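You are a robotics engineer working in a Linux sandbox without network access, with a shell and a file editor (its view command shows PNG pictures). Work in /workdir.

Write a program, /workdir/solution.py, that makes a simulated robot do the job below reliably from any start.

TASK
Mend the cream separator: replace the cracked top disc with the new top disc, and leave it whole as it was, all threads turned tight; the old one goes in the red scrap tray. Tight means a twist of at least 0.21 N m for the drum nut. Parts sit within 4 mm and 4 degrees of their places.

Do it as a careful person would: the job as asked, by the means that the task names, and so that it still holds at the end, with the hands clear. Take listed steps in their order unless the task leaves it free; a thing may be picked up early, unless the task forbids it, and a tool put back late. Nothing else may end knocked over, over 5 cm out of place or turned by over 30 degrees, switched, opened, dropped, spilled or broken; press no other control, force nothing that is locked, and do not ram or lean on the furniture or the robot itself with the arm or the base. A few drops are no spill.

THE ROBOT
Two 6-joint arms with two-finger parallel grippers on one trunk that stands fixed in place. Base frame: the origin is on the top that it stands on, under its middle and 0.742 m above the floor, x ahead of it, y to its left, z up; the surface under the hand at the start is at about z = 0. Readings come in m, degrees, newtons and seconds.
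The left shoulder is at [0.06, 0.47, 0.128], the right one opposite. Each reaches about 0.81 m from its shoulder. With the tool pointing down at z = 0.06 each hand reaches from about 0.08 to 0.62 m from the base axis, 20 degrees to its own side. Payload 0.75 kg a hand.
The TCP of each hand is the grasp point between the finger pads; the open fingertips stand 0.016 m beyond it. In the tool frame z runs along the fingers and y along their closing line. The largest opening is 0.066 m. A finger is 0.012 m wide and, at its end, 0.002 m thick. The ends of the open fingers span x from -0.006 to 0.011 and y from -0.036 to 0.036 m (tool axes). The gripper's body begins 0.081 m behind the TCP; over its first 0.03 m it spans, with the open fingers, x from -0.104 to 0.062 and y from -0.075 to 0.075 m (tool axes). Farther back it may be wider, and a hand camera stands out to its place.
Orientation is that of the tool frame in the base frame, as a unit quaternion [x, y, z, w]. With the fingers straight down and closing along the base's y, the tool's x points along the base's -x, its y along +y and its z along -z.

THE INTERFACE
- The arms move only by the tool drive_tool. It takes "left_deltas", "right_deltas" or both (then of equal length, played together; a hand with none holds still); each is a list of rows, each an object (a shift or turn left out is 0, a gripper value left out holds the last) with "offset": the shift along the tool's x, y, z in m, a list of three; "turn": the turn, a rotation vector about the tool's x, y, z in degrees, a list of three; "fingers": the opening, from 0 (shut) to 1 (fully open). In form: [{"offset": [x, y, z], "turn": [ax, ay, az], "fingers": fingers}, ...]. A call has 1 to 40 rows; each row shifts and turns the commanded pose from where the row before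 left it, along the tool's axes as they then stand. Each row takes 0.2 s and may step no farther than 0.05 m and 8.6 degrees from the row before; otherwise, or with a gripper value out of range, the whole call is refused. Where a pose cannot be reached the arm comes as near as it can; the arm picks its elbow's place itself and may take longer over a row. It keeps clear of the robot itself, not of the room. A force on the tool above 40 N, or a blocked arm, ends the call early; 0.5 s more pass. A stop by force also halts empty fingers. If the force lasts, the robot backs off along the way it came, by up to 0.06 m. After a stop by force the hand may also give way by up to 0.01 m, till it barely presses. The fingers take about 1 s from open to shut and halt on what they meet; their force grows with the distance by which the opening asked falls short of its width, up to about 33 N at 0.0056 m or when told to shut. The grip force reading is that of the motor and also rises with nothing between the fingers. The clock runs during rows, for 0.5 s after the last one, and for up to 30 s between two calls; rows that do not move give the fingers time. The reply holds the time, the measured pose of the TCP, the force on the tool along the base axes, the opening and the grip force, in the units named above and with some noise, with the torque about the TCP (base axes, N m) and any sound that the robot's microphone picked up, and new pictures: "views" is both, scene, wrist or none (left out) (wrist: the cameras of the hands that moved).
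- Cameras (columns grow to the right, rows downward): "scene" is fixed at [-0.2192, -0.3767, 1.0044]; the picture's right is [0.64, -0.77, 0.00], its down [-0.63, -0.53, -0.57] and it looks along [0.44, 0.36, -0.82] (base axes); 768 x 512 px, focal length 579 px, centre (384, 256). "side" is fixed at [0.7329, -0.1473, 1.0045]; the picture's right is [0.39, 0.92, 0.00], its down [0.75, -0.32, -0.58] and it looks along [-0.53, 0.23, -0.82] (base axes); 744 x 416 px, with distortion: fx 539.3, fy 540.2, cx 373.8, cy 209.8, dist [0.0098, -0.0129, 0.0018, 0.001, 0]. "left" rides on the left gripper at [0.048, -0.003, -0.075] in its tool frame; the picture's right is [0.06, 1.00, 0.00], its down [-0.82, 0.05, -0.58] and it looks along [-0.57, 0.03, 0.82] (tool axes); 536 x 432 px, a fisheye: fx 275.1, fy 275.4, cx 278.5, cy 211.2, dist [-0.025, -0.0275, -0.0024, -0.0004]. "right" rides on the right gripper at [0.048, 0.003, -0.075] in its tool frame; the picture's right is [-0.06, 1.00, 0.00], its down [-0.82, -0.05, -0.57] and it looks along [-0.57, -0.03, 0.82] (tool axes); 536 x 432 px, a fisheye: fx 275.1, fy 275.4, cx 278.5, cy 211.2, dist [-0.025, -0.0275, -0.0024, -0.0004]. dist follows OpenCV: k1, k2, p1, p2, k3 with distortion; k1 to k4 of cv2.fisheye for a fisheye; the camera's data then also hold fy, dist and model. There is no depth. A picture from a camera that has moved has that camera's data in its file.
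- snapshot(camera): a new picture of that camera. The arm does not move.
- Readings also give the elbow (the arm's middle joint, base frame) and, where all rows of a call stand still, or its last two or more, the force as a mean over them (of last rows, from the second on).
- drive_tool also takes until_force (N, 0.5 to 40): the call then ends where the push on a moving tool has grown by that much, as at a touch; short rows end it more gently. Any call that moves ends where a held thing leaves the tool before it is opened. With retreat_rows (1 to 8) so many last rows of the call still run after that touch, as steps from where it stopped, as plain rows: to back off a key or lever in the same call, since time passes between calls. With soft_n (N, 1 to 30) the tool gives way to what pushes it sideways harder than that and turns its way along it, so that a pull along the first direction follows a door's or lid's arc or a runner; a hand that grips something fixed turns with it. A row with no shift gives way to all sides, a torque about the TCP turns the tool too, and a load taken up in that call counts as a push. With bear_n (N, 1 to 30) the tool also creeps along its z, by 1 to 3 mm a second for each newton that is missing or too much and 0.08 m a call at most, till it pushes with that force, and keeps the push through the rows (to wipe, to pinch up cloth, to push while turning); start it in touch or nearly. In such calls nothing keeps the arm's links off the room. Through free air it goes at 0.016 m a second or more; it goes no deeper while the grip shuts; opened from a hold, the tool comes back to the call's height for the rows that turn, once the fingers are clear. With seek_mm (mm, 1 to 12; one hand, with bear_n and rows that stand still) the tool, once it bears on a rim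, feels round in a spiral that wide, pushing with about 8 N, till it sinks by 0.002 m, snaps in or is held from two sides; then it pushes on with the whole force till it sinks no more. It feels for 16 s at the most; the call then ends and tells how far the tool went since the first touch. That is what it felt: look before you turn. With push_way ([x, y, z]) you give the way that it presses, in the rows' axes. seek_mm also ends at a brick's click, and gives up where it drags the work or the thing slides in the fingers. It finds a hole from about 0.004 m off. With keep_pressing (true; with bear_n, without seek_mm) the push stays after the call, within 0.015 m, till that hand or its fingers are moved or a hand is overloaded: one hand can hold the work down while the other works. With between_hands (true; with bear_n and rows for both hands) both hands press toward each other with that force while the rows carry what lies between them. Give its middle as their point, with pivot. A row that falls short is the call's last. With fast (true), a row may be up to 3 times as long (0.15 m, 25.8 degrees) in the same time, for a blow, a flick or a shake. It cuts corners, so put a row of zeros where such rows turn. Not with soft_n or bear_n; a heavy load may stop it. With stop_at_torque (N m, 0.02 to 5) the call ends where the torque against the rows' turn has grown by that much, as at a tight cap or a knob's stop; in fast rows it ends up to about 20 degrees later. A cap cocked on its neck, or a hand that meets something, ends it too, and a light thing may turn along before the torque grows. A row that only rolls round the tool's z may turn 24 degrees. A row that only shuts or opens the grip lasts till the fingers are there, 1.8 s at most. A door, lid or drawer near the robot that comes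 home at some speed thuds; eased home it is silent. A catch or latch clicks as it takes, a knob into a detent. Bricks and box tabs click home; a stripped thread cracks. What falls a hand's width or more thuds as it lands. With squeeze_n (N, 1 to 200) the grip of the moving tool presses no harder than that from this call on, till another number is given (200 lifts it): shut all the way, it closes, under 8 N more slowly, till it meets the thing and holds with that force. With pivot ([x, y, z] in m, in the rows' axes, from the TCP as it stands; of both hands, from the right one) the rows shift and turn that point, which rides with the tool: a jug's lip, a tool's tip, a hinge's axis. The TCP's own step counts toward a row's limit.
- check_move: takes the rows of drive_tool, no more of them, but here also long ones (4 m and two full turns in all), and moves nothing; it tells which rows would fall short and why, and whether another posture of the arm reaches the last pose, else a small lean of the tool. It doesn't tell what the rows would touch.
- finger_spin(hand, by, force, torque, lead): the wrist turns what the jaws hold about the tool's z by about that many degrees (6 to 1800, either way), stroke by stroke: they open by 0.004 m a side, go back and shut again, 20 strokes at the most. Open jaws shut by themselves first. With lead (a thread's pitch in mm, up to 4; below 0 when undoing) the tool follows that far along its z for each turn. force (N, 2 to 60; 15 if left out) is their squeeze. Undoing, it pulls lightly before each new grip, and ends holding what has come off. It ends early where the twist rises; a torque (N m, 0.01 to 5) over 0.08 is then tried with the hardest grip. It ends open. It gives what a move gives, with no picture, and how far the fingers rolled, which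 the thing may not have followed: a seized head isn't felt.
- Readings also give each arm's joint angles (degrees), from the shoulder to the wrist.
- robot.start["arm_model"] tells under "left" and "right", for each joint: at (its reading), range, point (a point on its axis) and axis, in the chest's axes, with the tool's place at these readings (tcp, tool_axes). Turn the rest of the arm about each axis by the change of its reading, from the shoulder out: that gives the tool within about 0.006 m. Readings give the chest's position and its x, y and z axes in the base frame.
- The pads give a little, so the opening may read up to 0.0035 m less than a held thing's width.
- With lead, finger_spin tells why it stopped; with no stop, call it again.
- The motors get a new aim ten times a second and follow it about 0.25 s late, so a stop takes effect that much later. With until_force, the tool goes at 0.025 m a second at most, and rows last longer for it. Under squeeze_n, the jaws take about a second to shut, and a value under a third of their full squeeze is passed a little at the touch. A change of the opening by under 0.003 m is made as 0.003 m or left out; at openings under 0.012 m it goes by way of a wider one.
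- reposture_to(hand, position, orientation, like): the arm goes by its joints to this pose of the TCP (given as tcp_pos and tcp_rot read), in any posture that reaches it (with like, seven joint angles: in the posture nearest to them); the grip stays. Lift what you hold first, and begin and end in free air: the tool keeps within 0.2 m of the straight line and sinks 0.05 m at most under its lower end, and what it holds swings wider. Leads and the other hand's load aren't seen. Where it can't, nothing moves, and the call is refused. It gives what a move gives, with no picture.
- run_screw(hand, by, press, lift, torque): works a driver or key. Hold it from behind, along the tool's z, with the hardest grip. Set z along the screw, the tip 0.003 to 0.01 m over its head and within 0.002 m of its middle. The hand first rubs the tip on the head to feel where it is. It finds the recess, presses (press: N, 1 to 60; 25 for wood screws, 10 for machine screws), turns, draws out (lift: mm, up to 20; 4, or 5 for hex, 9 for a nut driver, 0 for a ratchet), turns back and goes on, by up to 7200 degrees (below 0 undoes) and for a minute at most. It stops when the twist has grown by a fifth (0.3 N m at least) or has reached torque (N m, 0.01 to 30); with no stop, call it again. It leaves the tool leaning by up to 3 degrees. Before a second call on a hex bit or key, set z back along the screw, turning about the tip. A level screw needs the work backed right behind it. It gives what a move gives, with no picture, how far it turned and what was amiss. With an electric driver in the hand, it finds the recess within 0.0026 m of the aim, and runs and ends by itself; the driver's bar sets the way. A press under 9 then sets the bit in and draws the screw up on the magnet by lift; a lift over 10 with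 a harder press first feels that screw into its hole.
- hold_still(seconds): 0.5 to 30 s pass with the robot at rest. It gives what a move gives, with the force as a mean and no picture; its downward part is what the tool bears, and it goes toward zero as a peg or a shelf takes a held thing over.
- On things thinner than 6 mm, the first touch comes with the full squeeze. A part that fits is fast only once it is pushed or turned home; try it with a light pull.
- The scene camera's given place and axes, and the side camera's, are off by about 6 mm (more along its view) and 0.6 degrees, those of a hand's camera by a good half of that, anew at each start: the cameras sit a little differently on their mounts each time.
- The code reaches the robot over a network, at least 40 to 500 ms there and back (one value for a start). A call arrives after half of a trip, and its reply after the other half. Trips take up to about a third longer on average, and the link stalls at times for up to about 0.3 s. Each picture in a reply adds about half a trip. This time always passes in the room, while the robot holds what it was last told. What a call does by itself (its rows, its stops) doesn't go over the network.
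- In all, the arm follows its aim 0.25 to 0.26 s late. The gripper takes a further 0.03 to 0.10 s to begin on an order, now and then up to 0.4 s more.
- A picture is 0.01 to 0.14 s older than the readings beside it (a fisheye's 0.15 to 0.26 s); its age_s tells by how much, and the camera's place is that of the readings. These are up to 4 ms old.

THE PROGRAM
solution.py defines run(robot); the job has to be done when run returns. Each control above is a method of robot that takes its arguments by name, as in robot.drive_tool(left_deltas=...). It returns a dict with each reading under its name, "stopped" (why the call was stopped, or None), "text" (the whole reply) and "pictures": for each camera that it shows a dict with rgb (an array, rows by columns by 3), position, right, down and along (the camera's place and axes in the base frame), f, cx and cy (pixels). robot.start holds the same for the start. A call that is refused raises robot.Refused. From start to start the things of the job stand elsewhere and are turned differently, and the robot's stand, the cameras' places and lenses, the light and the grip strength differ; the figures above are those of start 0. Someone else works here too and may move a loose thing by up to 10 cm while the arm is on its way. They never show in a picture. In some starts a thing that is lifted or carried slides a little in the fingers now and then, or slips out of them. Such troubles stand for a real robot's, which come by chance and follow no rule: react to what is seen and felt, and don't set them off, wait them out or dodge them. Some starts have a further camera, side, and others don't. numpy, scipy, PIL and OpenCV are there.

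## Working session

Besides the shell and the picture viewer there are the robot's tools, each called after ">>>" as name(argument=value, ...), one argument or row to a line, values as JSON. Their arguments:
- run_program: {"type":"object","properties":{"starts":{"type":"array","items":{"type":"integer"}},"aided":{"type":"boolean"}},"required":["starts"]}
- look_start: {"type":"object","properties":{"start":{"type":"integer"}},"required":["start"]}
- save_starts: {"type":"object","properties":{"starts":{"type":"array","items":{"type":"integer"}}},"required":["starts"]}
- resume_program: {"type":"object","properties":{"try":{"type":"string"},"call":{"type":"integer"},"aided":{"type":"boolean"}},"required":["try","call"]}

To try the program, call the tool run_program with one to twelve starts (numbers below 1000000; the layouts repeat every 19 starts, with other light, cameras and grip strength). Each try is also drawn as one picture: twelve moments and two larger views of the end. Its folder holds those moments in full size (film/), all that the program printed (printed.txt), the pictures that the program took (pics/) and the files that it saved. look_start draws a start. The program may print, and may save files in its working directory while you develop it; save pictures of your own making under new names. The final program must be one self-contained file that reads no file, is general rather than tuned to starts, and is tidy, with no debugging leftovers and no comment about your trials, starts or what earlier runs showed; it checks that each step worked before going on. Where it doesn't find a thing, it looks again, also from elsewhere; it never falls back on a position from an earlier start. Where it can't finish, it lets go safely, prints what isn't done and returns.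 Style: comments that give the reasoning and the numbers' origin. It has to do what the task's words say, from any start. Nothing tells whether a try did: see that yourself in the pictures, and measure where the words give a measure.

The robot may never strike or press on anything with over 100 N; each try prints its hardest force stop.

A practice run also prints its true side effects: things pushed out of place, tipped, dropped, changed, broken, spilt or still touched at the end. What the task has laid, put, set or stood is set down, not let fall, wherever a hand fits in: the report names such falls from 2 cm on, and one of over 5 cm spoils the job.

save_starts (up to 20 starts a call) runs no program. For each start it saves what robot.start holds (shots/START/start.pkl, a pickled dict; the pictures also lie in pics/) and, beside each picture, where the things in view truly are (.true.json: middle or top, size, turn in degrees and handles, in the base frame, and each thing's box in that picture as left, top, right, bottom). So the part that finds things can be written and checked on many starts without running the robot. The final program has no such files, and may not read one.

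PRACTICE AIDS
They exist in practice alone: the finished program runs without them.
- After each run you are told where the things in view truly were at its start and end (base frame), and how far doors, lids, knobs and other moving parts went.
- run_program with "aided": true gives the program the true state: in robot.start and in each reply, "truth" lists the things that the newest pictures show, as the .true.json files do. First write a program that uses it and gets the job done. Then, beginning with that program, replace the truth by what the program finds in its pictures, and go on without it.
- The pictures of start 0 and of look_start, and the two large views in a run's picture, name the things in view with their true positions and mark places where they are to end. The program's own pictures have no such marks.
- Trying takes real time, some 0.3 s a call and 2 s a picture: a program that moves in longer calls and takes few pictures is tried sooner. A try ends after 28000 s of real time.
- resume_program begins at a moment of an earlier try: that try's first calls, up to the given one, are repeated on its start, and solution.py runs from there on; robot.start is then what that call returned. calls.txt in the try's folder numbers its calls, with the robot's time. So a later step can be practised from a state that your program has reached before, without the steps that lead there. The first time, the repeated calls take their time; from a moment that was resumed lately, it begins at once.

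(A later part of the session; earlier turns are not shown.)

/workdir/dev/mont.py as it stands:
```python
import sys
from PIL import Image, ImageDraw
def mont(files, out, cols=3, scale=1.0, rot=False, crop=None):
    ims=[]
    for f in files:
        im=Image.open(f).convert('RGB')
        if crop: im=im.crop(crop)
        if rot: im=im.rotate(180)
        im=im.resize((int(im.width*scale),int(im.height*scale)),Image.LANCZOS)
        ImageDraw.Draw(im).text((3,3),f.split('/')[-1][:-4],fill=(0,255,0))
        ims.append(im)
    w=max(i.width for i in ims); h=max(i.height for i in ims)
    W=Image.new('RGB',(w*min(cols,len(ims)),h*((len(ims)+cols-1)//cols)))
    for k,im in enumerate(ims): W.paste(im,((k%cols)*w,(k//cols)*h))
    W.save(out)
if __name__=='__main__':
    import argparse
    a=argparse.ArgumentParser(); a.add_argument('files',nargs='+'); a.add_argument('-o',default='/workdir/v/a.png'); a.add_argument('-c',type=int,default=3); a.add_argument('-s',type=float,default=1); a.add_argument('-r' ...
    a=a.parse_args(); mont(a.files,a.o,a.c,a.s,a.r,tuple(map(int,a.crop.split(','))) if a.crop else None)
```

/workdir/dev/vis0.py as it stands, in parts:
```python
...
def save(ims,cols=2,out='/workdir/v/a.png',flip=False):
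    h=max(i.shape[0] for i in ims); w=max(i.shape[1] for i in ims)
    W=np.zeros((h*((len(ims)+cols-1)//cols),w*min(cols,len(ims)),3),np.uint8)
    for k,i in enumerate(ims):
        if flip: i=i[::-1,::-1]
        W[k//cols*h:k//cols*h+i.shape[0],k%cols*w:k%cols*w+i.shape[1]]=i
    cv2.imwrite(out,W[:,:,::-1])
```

View /workdir/v/a.png

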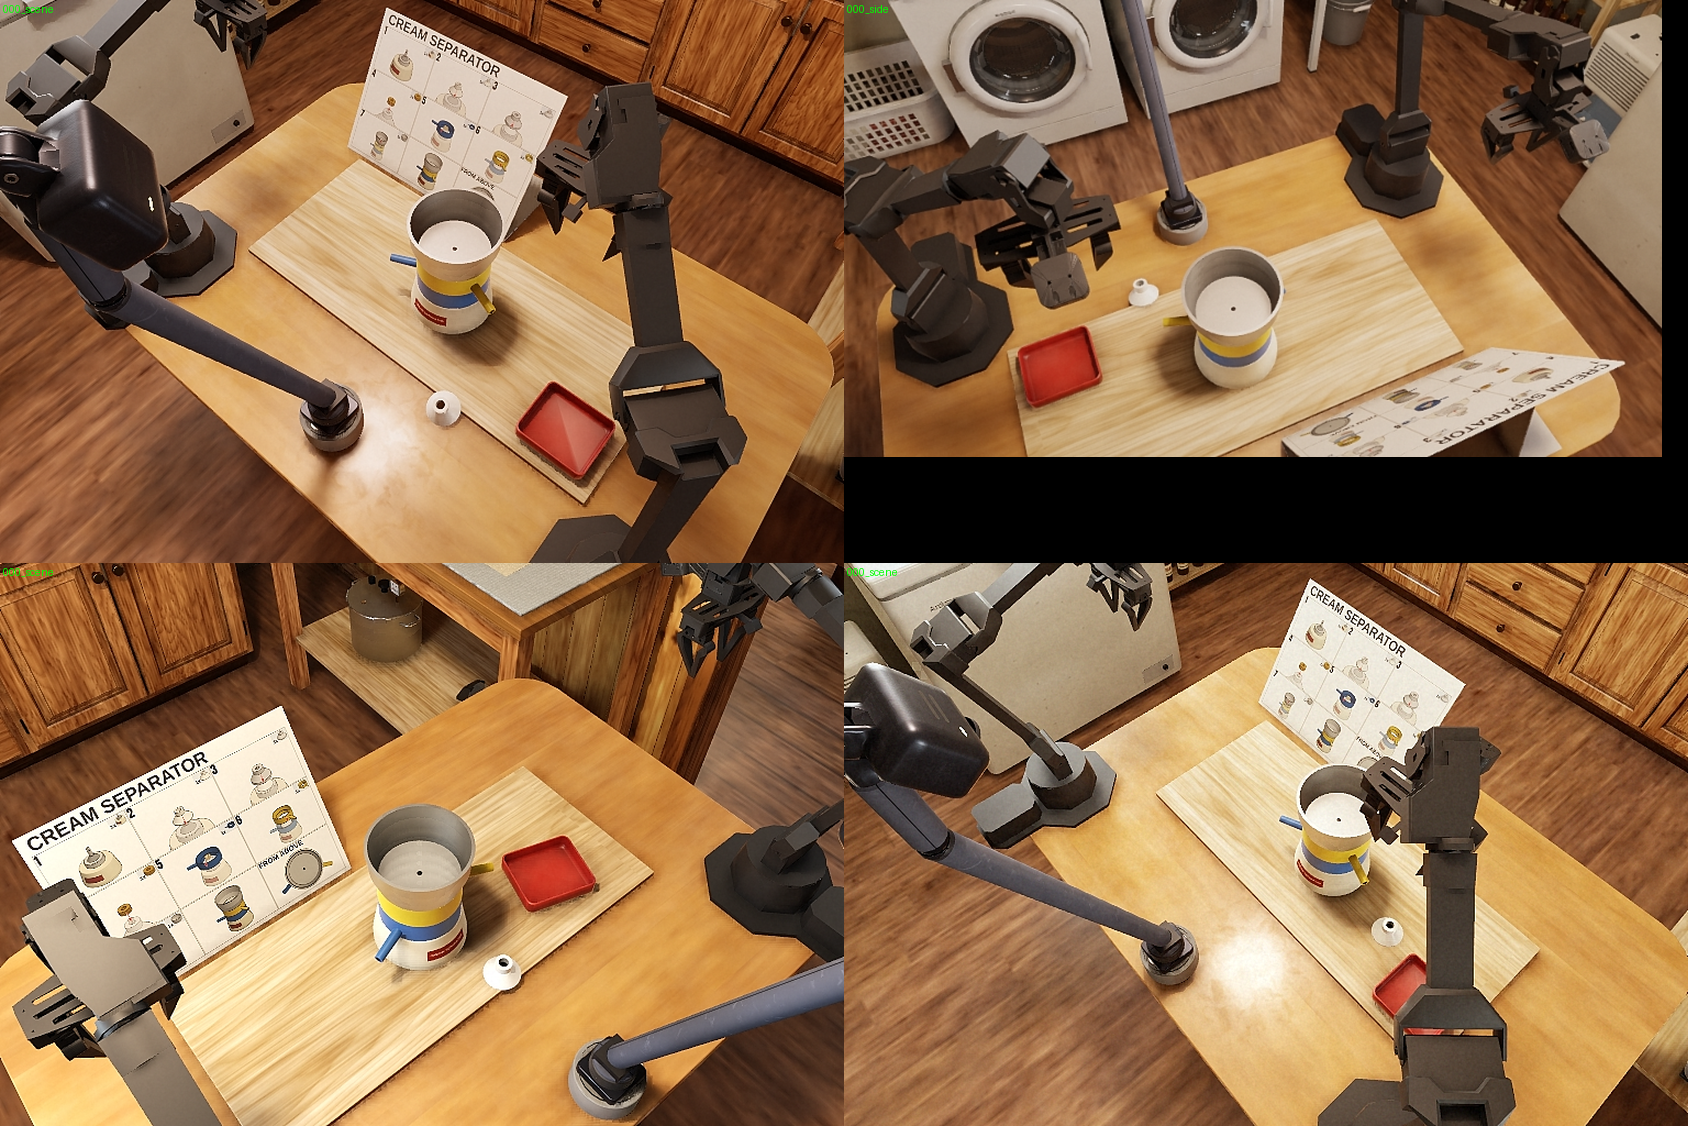

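```bash
cd /workdir; P=runs/010_start0/pics; python3 dev/mont.py $P/277_right.png $P/279_left.png $P/296_right.png $P/301_right.png $P/306_right.png $P/307_left.png $P/322_right.png $P/335_right.png $P/336_left.png -r -c 3 -s 1.15; ls $P | tail -22 | grep png; python3 dev/mont.py runs/003_start0/pics/018_left.png runs/003_start0/pics/022_right.png runs/003_start0/pics/031_right.png runs/003_start0/pics/034_right.png runs/004_start0/pics/075_right.png runs/004_start0/pics/086_left.png runs/004_start0/pics/092_left.png runs/004_start0/pics/130_left.png runs/004_start0/pics/162_right.png -r -c 3 -s 1.15 -o v/b.png
```

```text
336_left.png
339_right.png
345_right.png
346_right.png
347_right.png
348_right.png
354_right.png
357_right.png
358_left.png
359_scene.png
360_side.png
```

View /workdir/v/a.png

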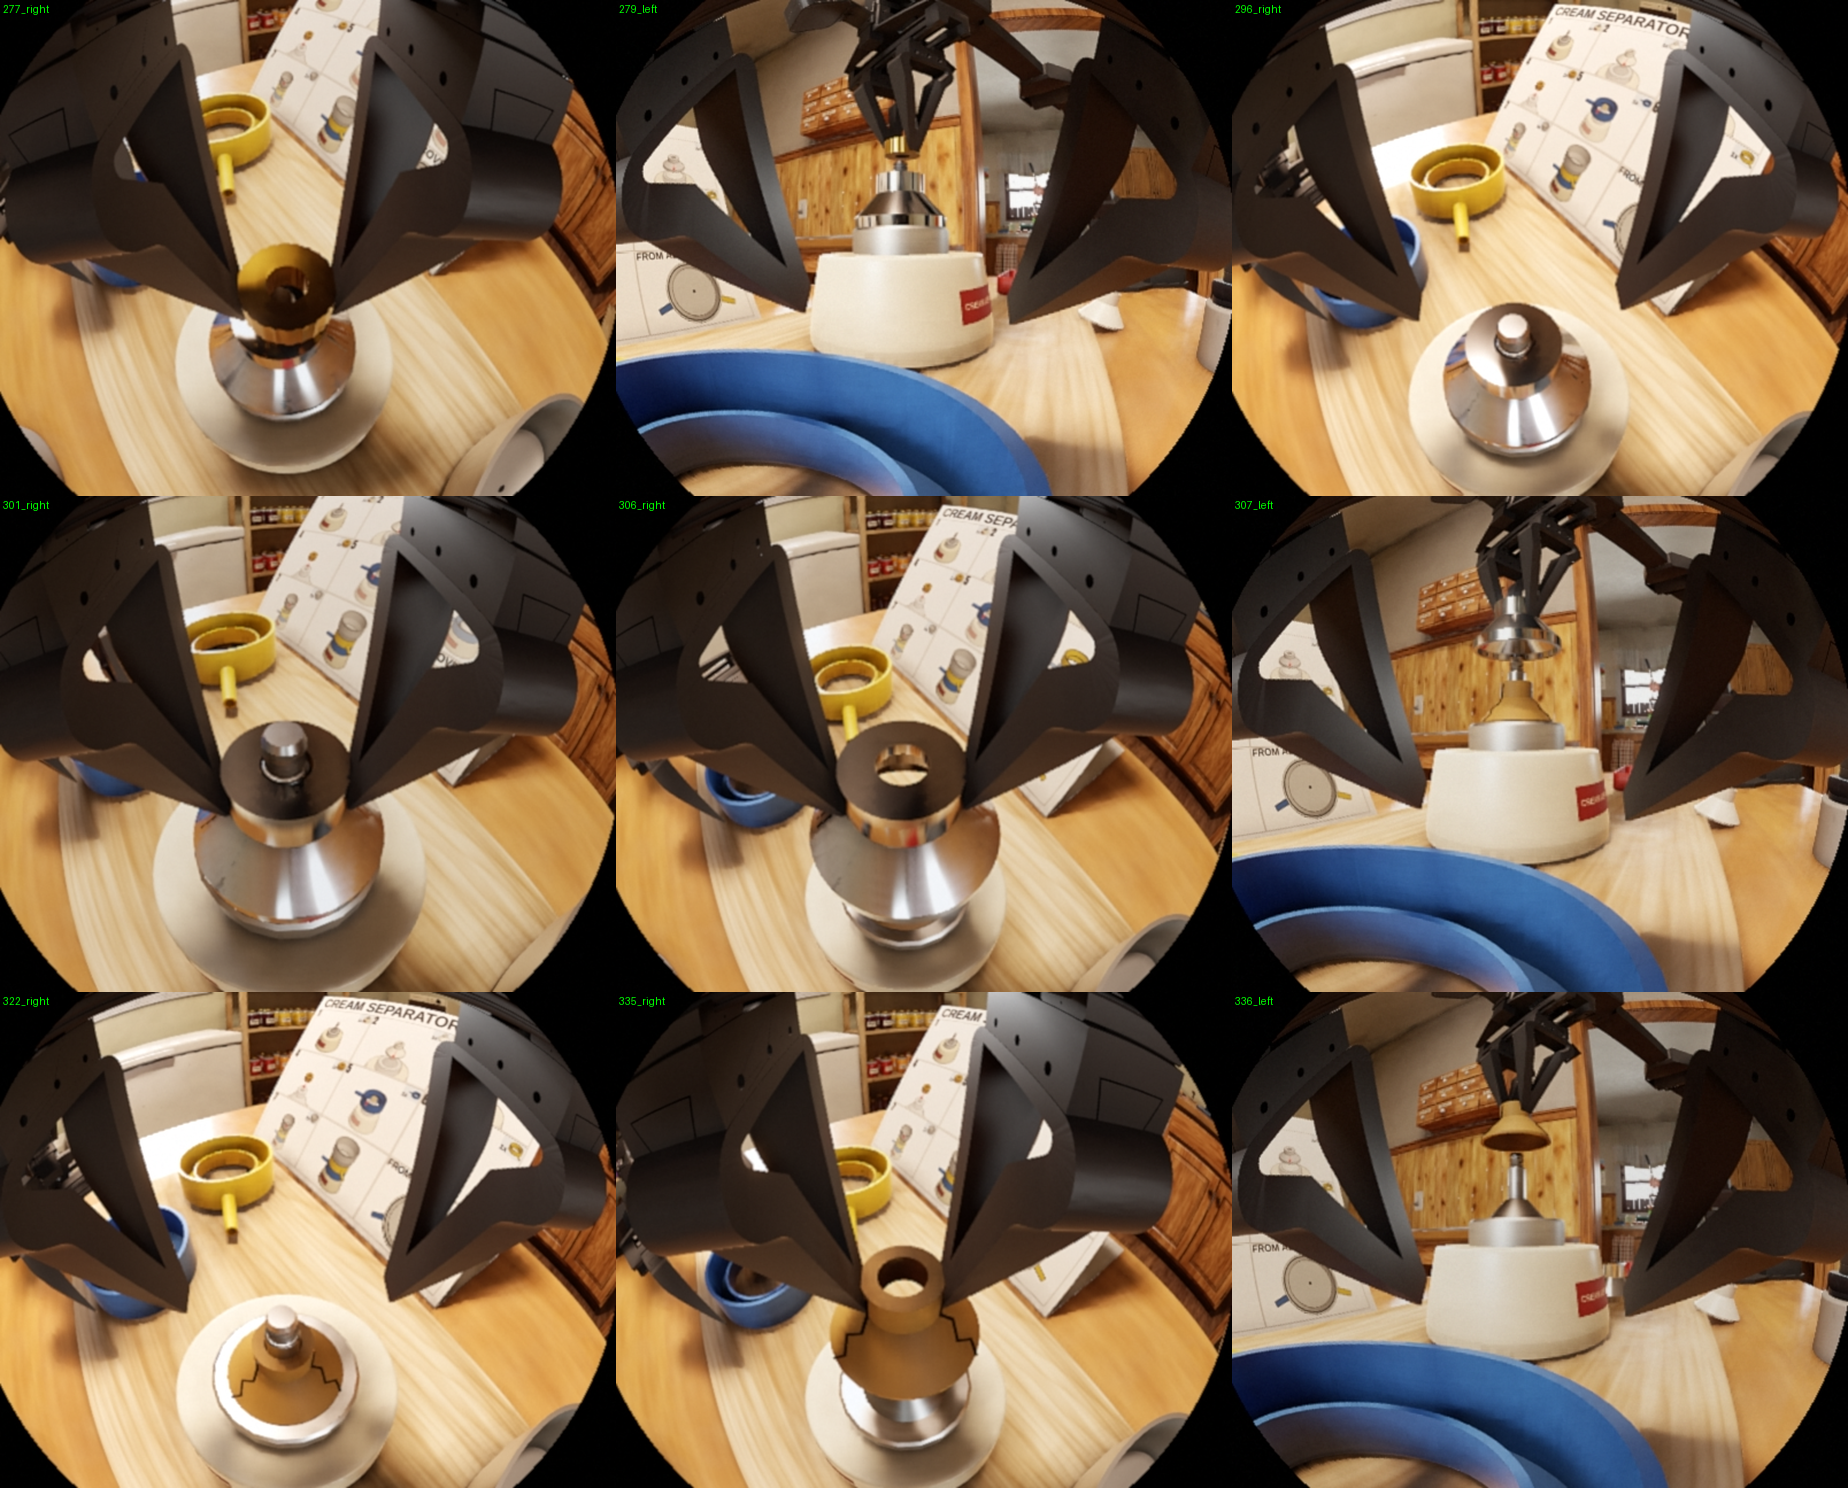

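View /workdir/v/b.png

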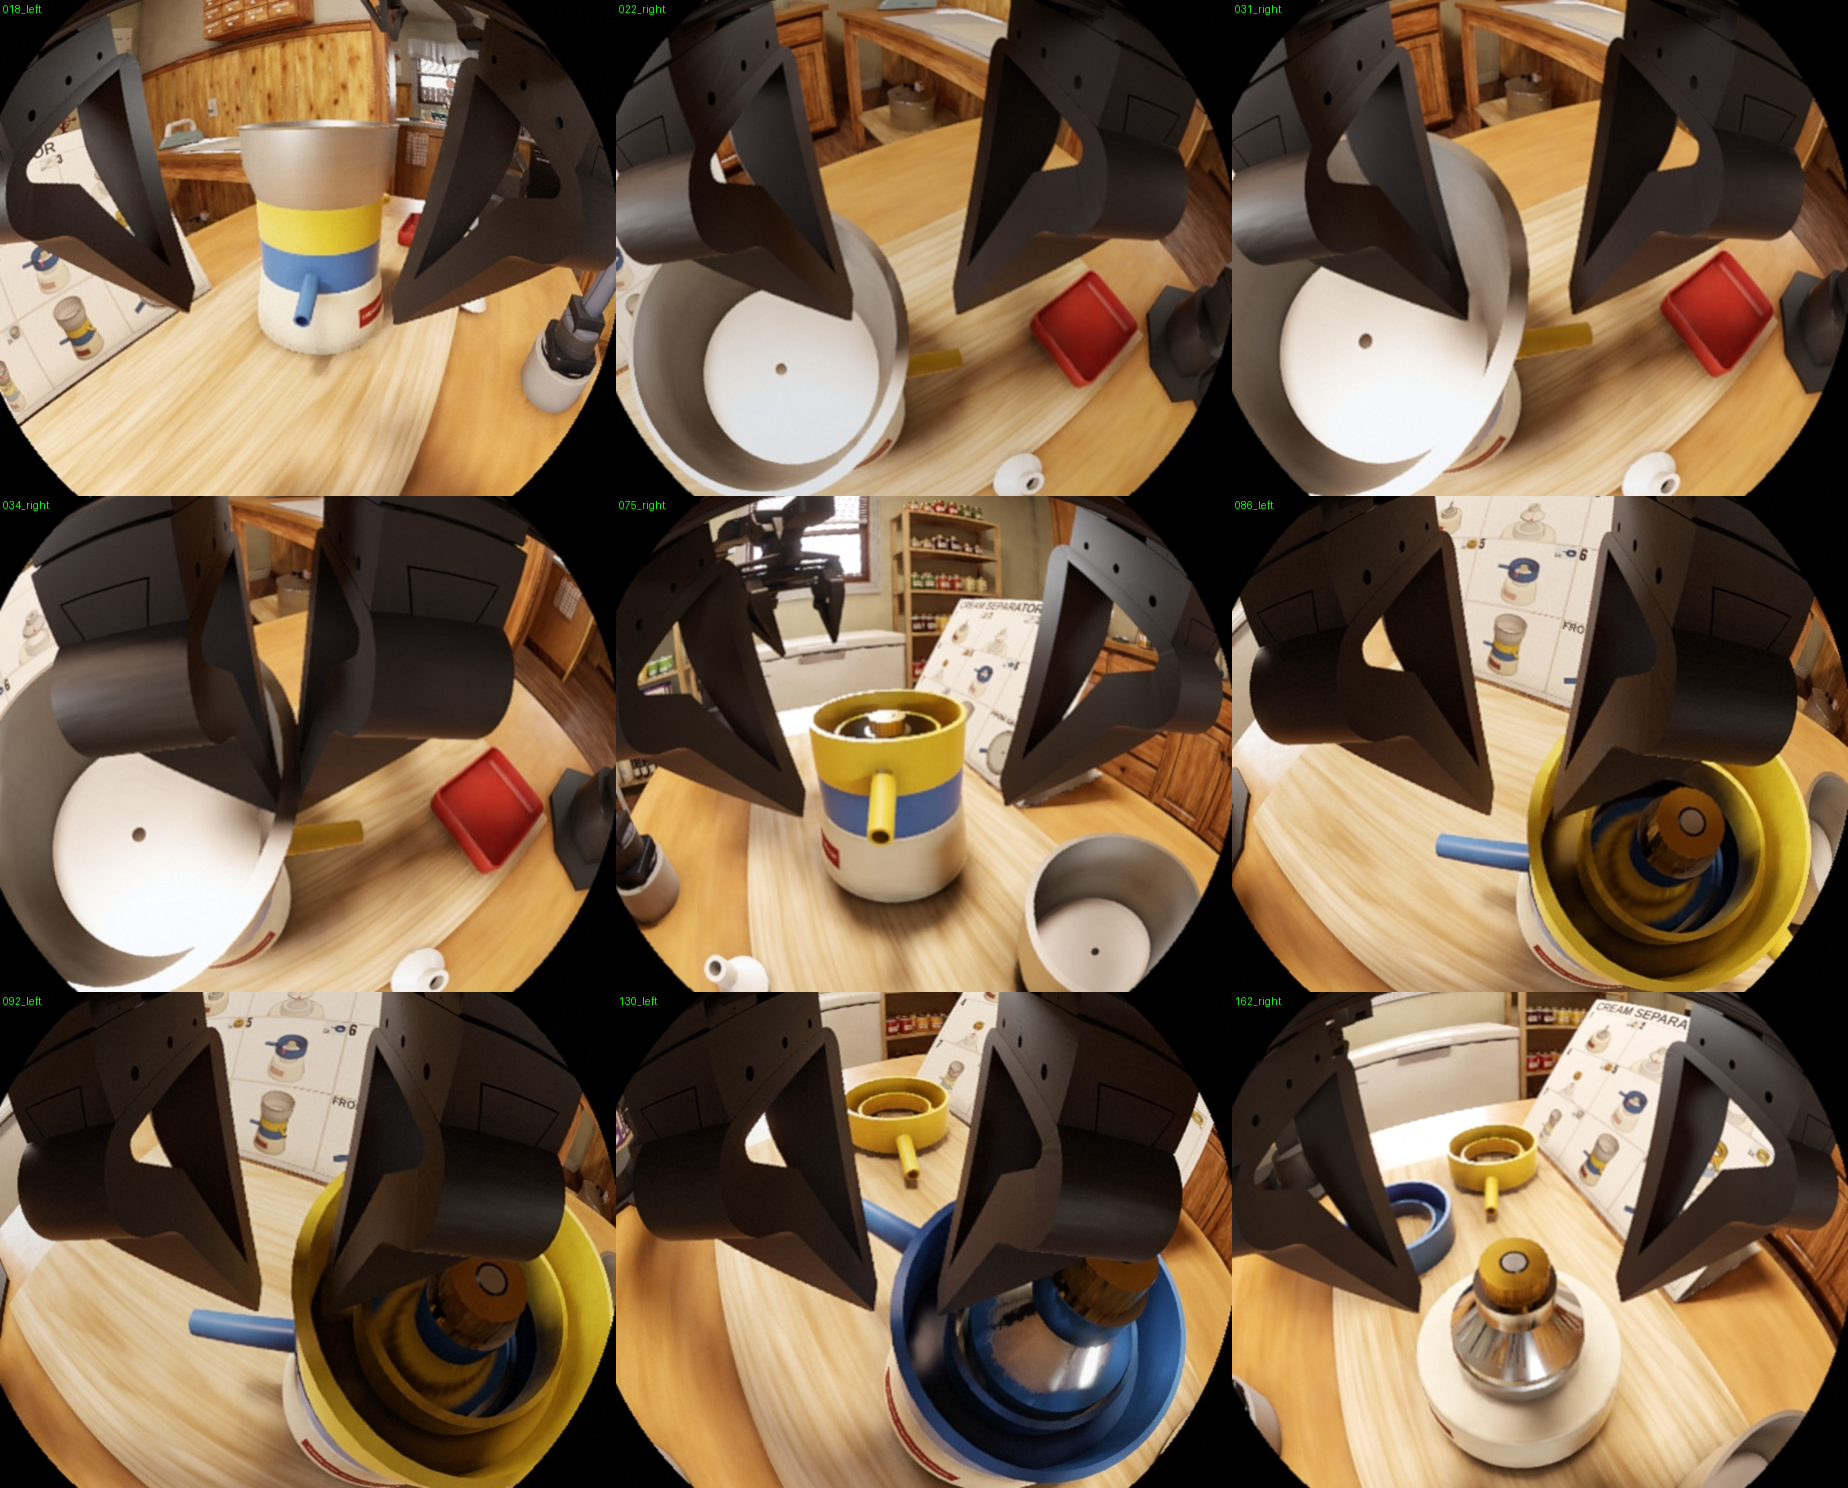

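```bash
cd /workdir; cat > dev/zoom.py <<'E'
import sys
from PIL import Image, ImageDraw
# zoom.py scale cols file:l,t,r,b ...   (coordinates in the picture turned by 180 deg if a wrist picture)
S=float(sys.argv[1]); cols=int(sys.argv[2]); ims=[]
for a in sys.argv[3:]:
    f,b=a.split(':'); im=Image.open(f).convert('RGB')
    if 'left' in f or 'right' in f: im=im.rotate(180)
    im=im.crop(tuple(map(int,b.split(',')))); im=im.resize((int(im.width*S),int(im.height*S)),Image.BICUBIC); ImageDraw.Draw(im).text((3,3),f.split('/')[-1][:-4],fill=(0,255,0)); ims.append(im)
w=max(i.width for i in ims); h=max(i.height for i in ims)
W=Image.new('RGB',(w*min(cols,len(ims)),h*((len(ims)+cols-1)//cols)))
for k,im in enumerate(ims): W.paste(im,((k%cols)*w,(k//cols)*h))
W.save('/workdir/v/a.png')
E
A=runs/003_start0/pics; B=runs/004_start0/pics; python3 dev/mont.py $A/037_left.png $A/040_left.png $A/044_left.png $A/057_right.png $B/098_right.png $B/100_right.png $B/106_right.png $B/116_right.png $B/119_left.png $B/138_right.png $B/140_right.png $B/144_left.png -r -c 4 -s 0.9
```

```text
(no output)
```

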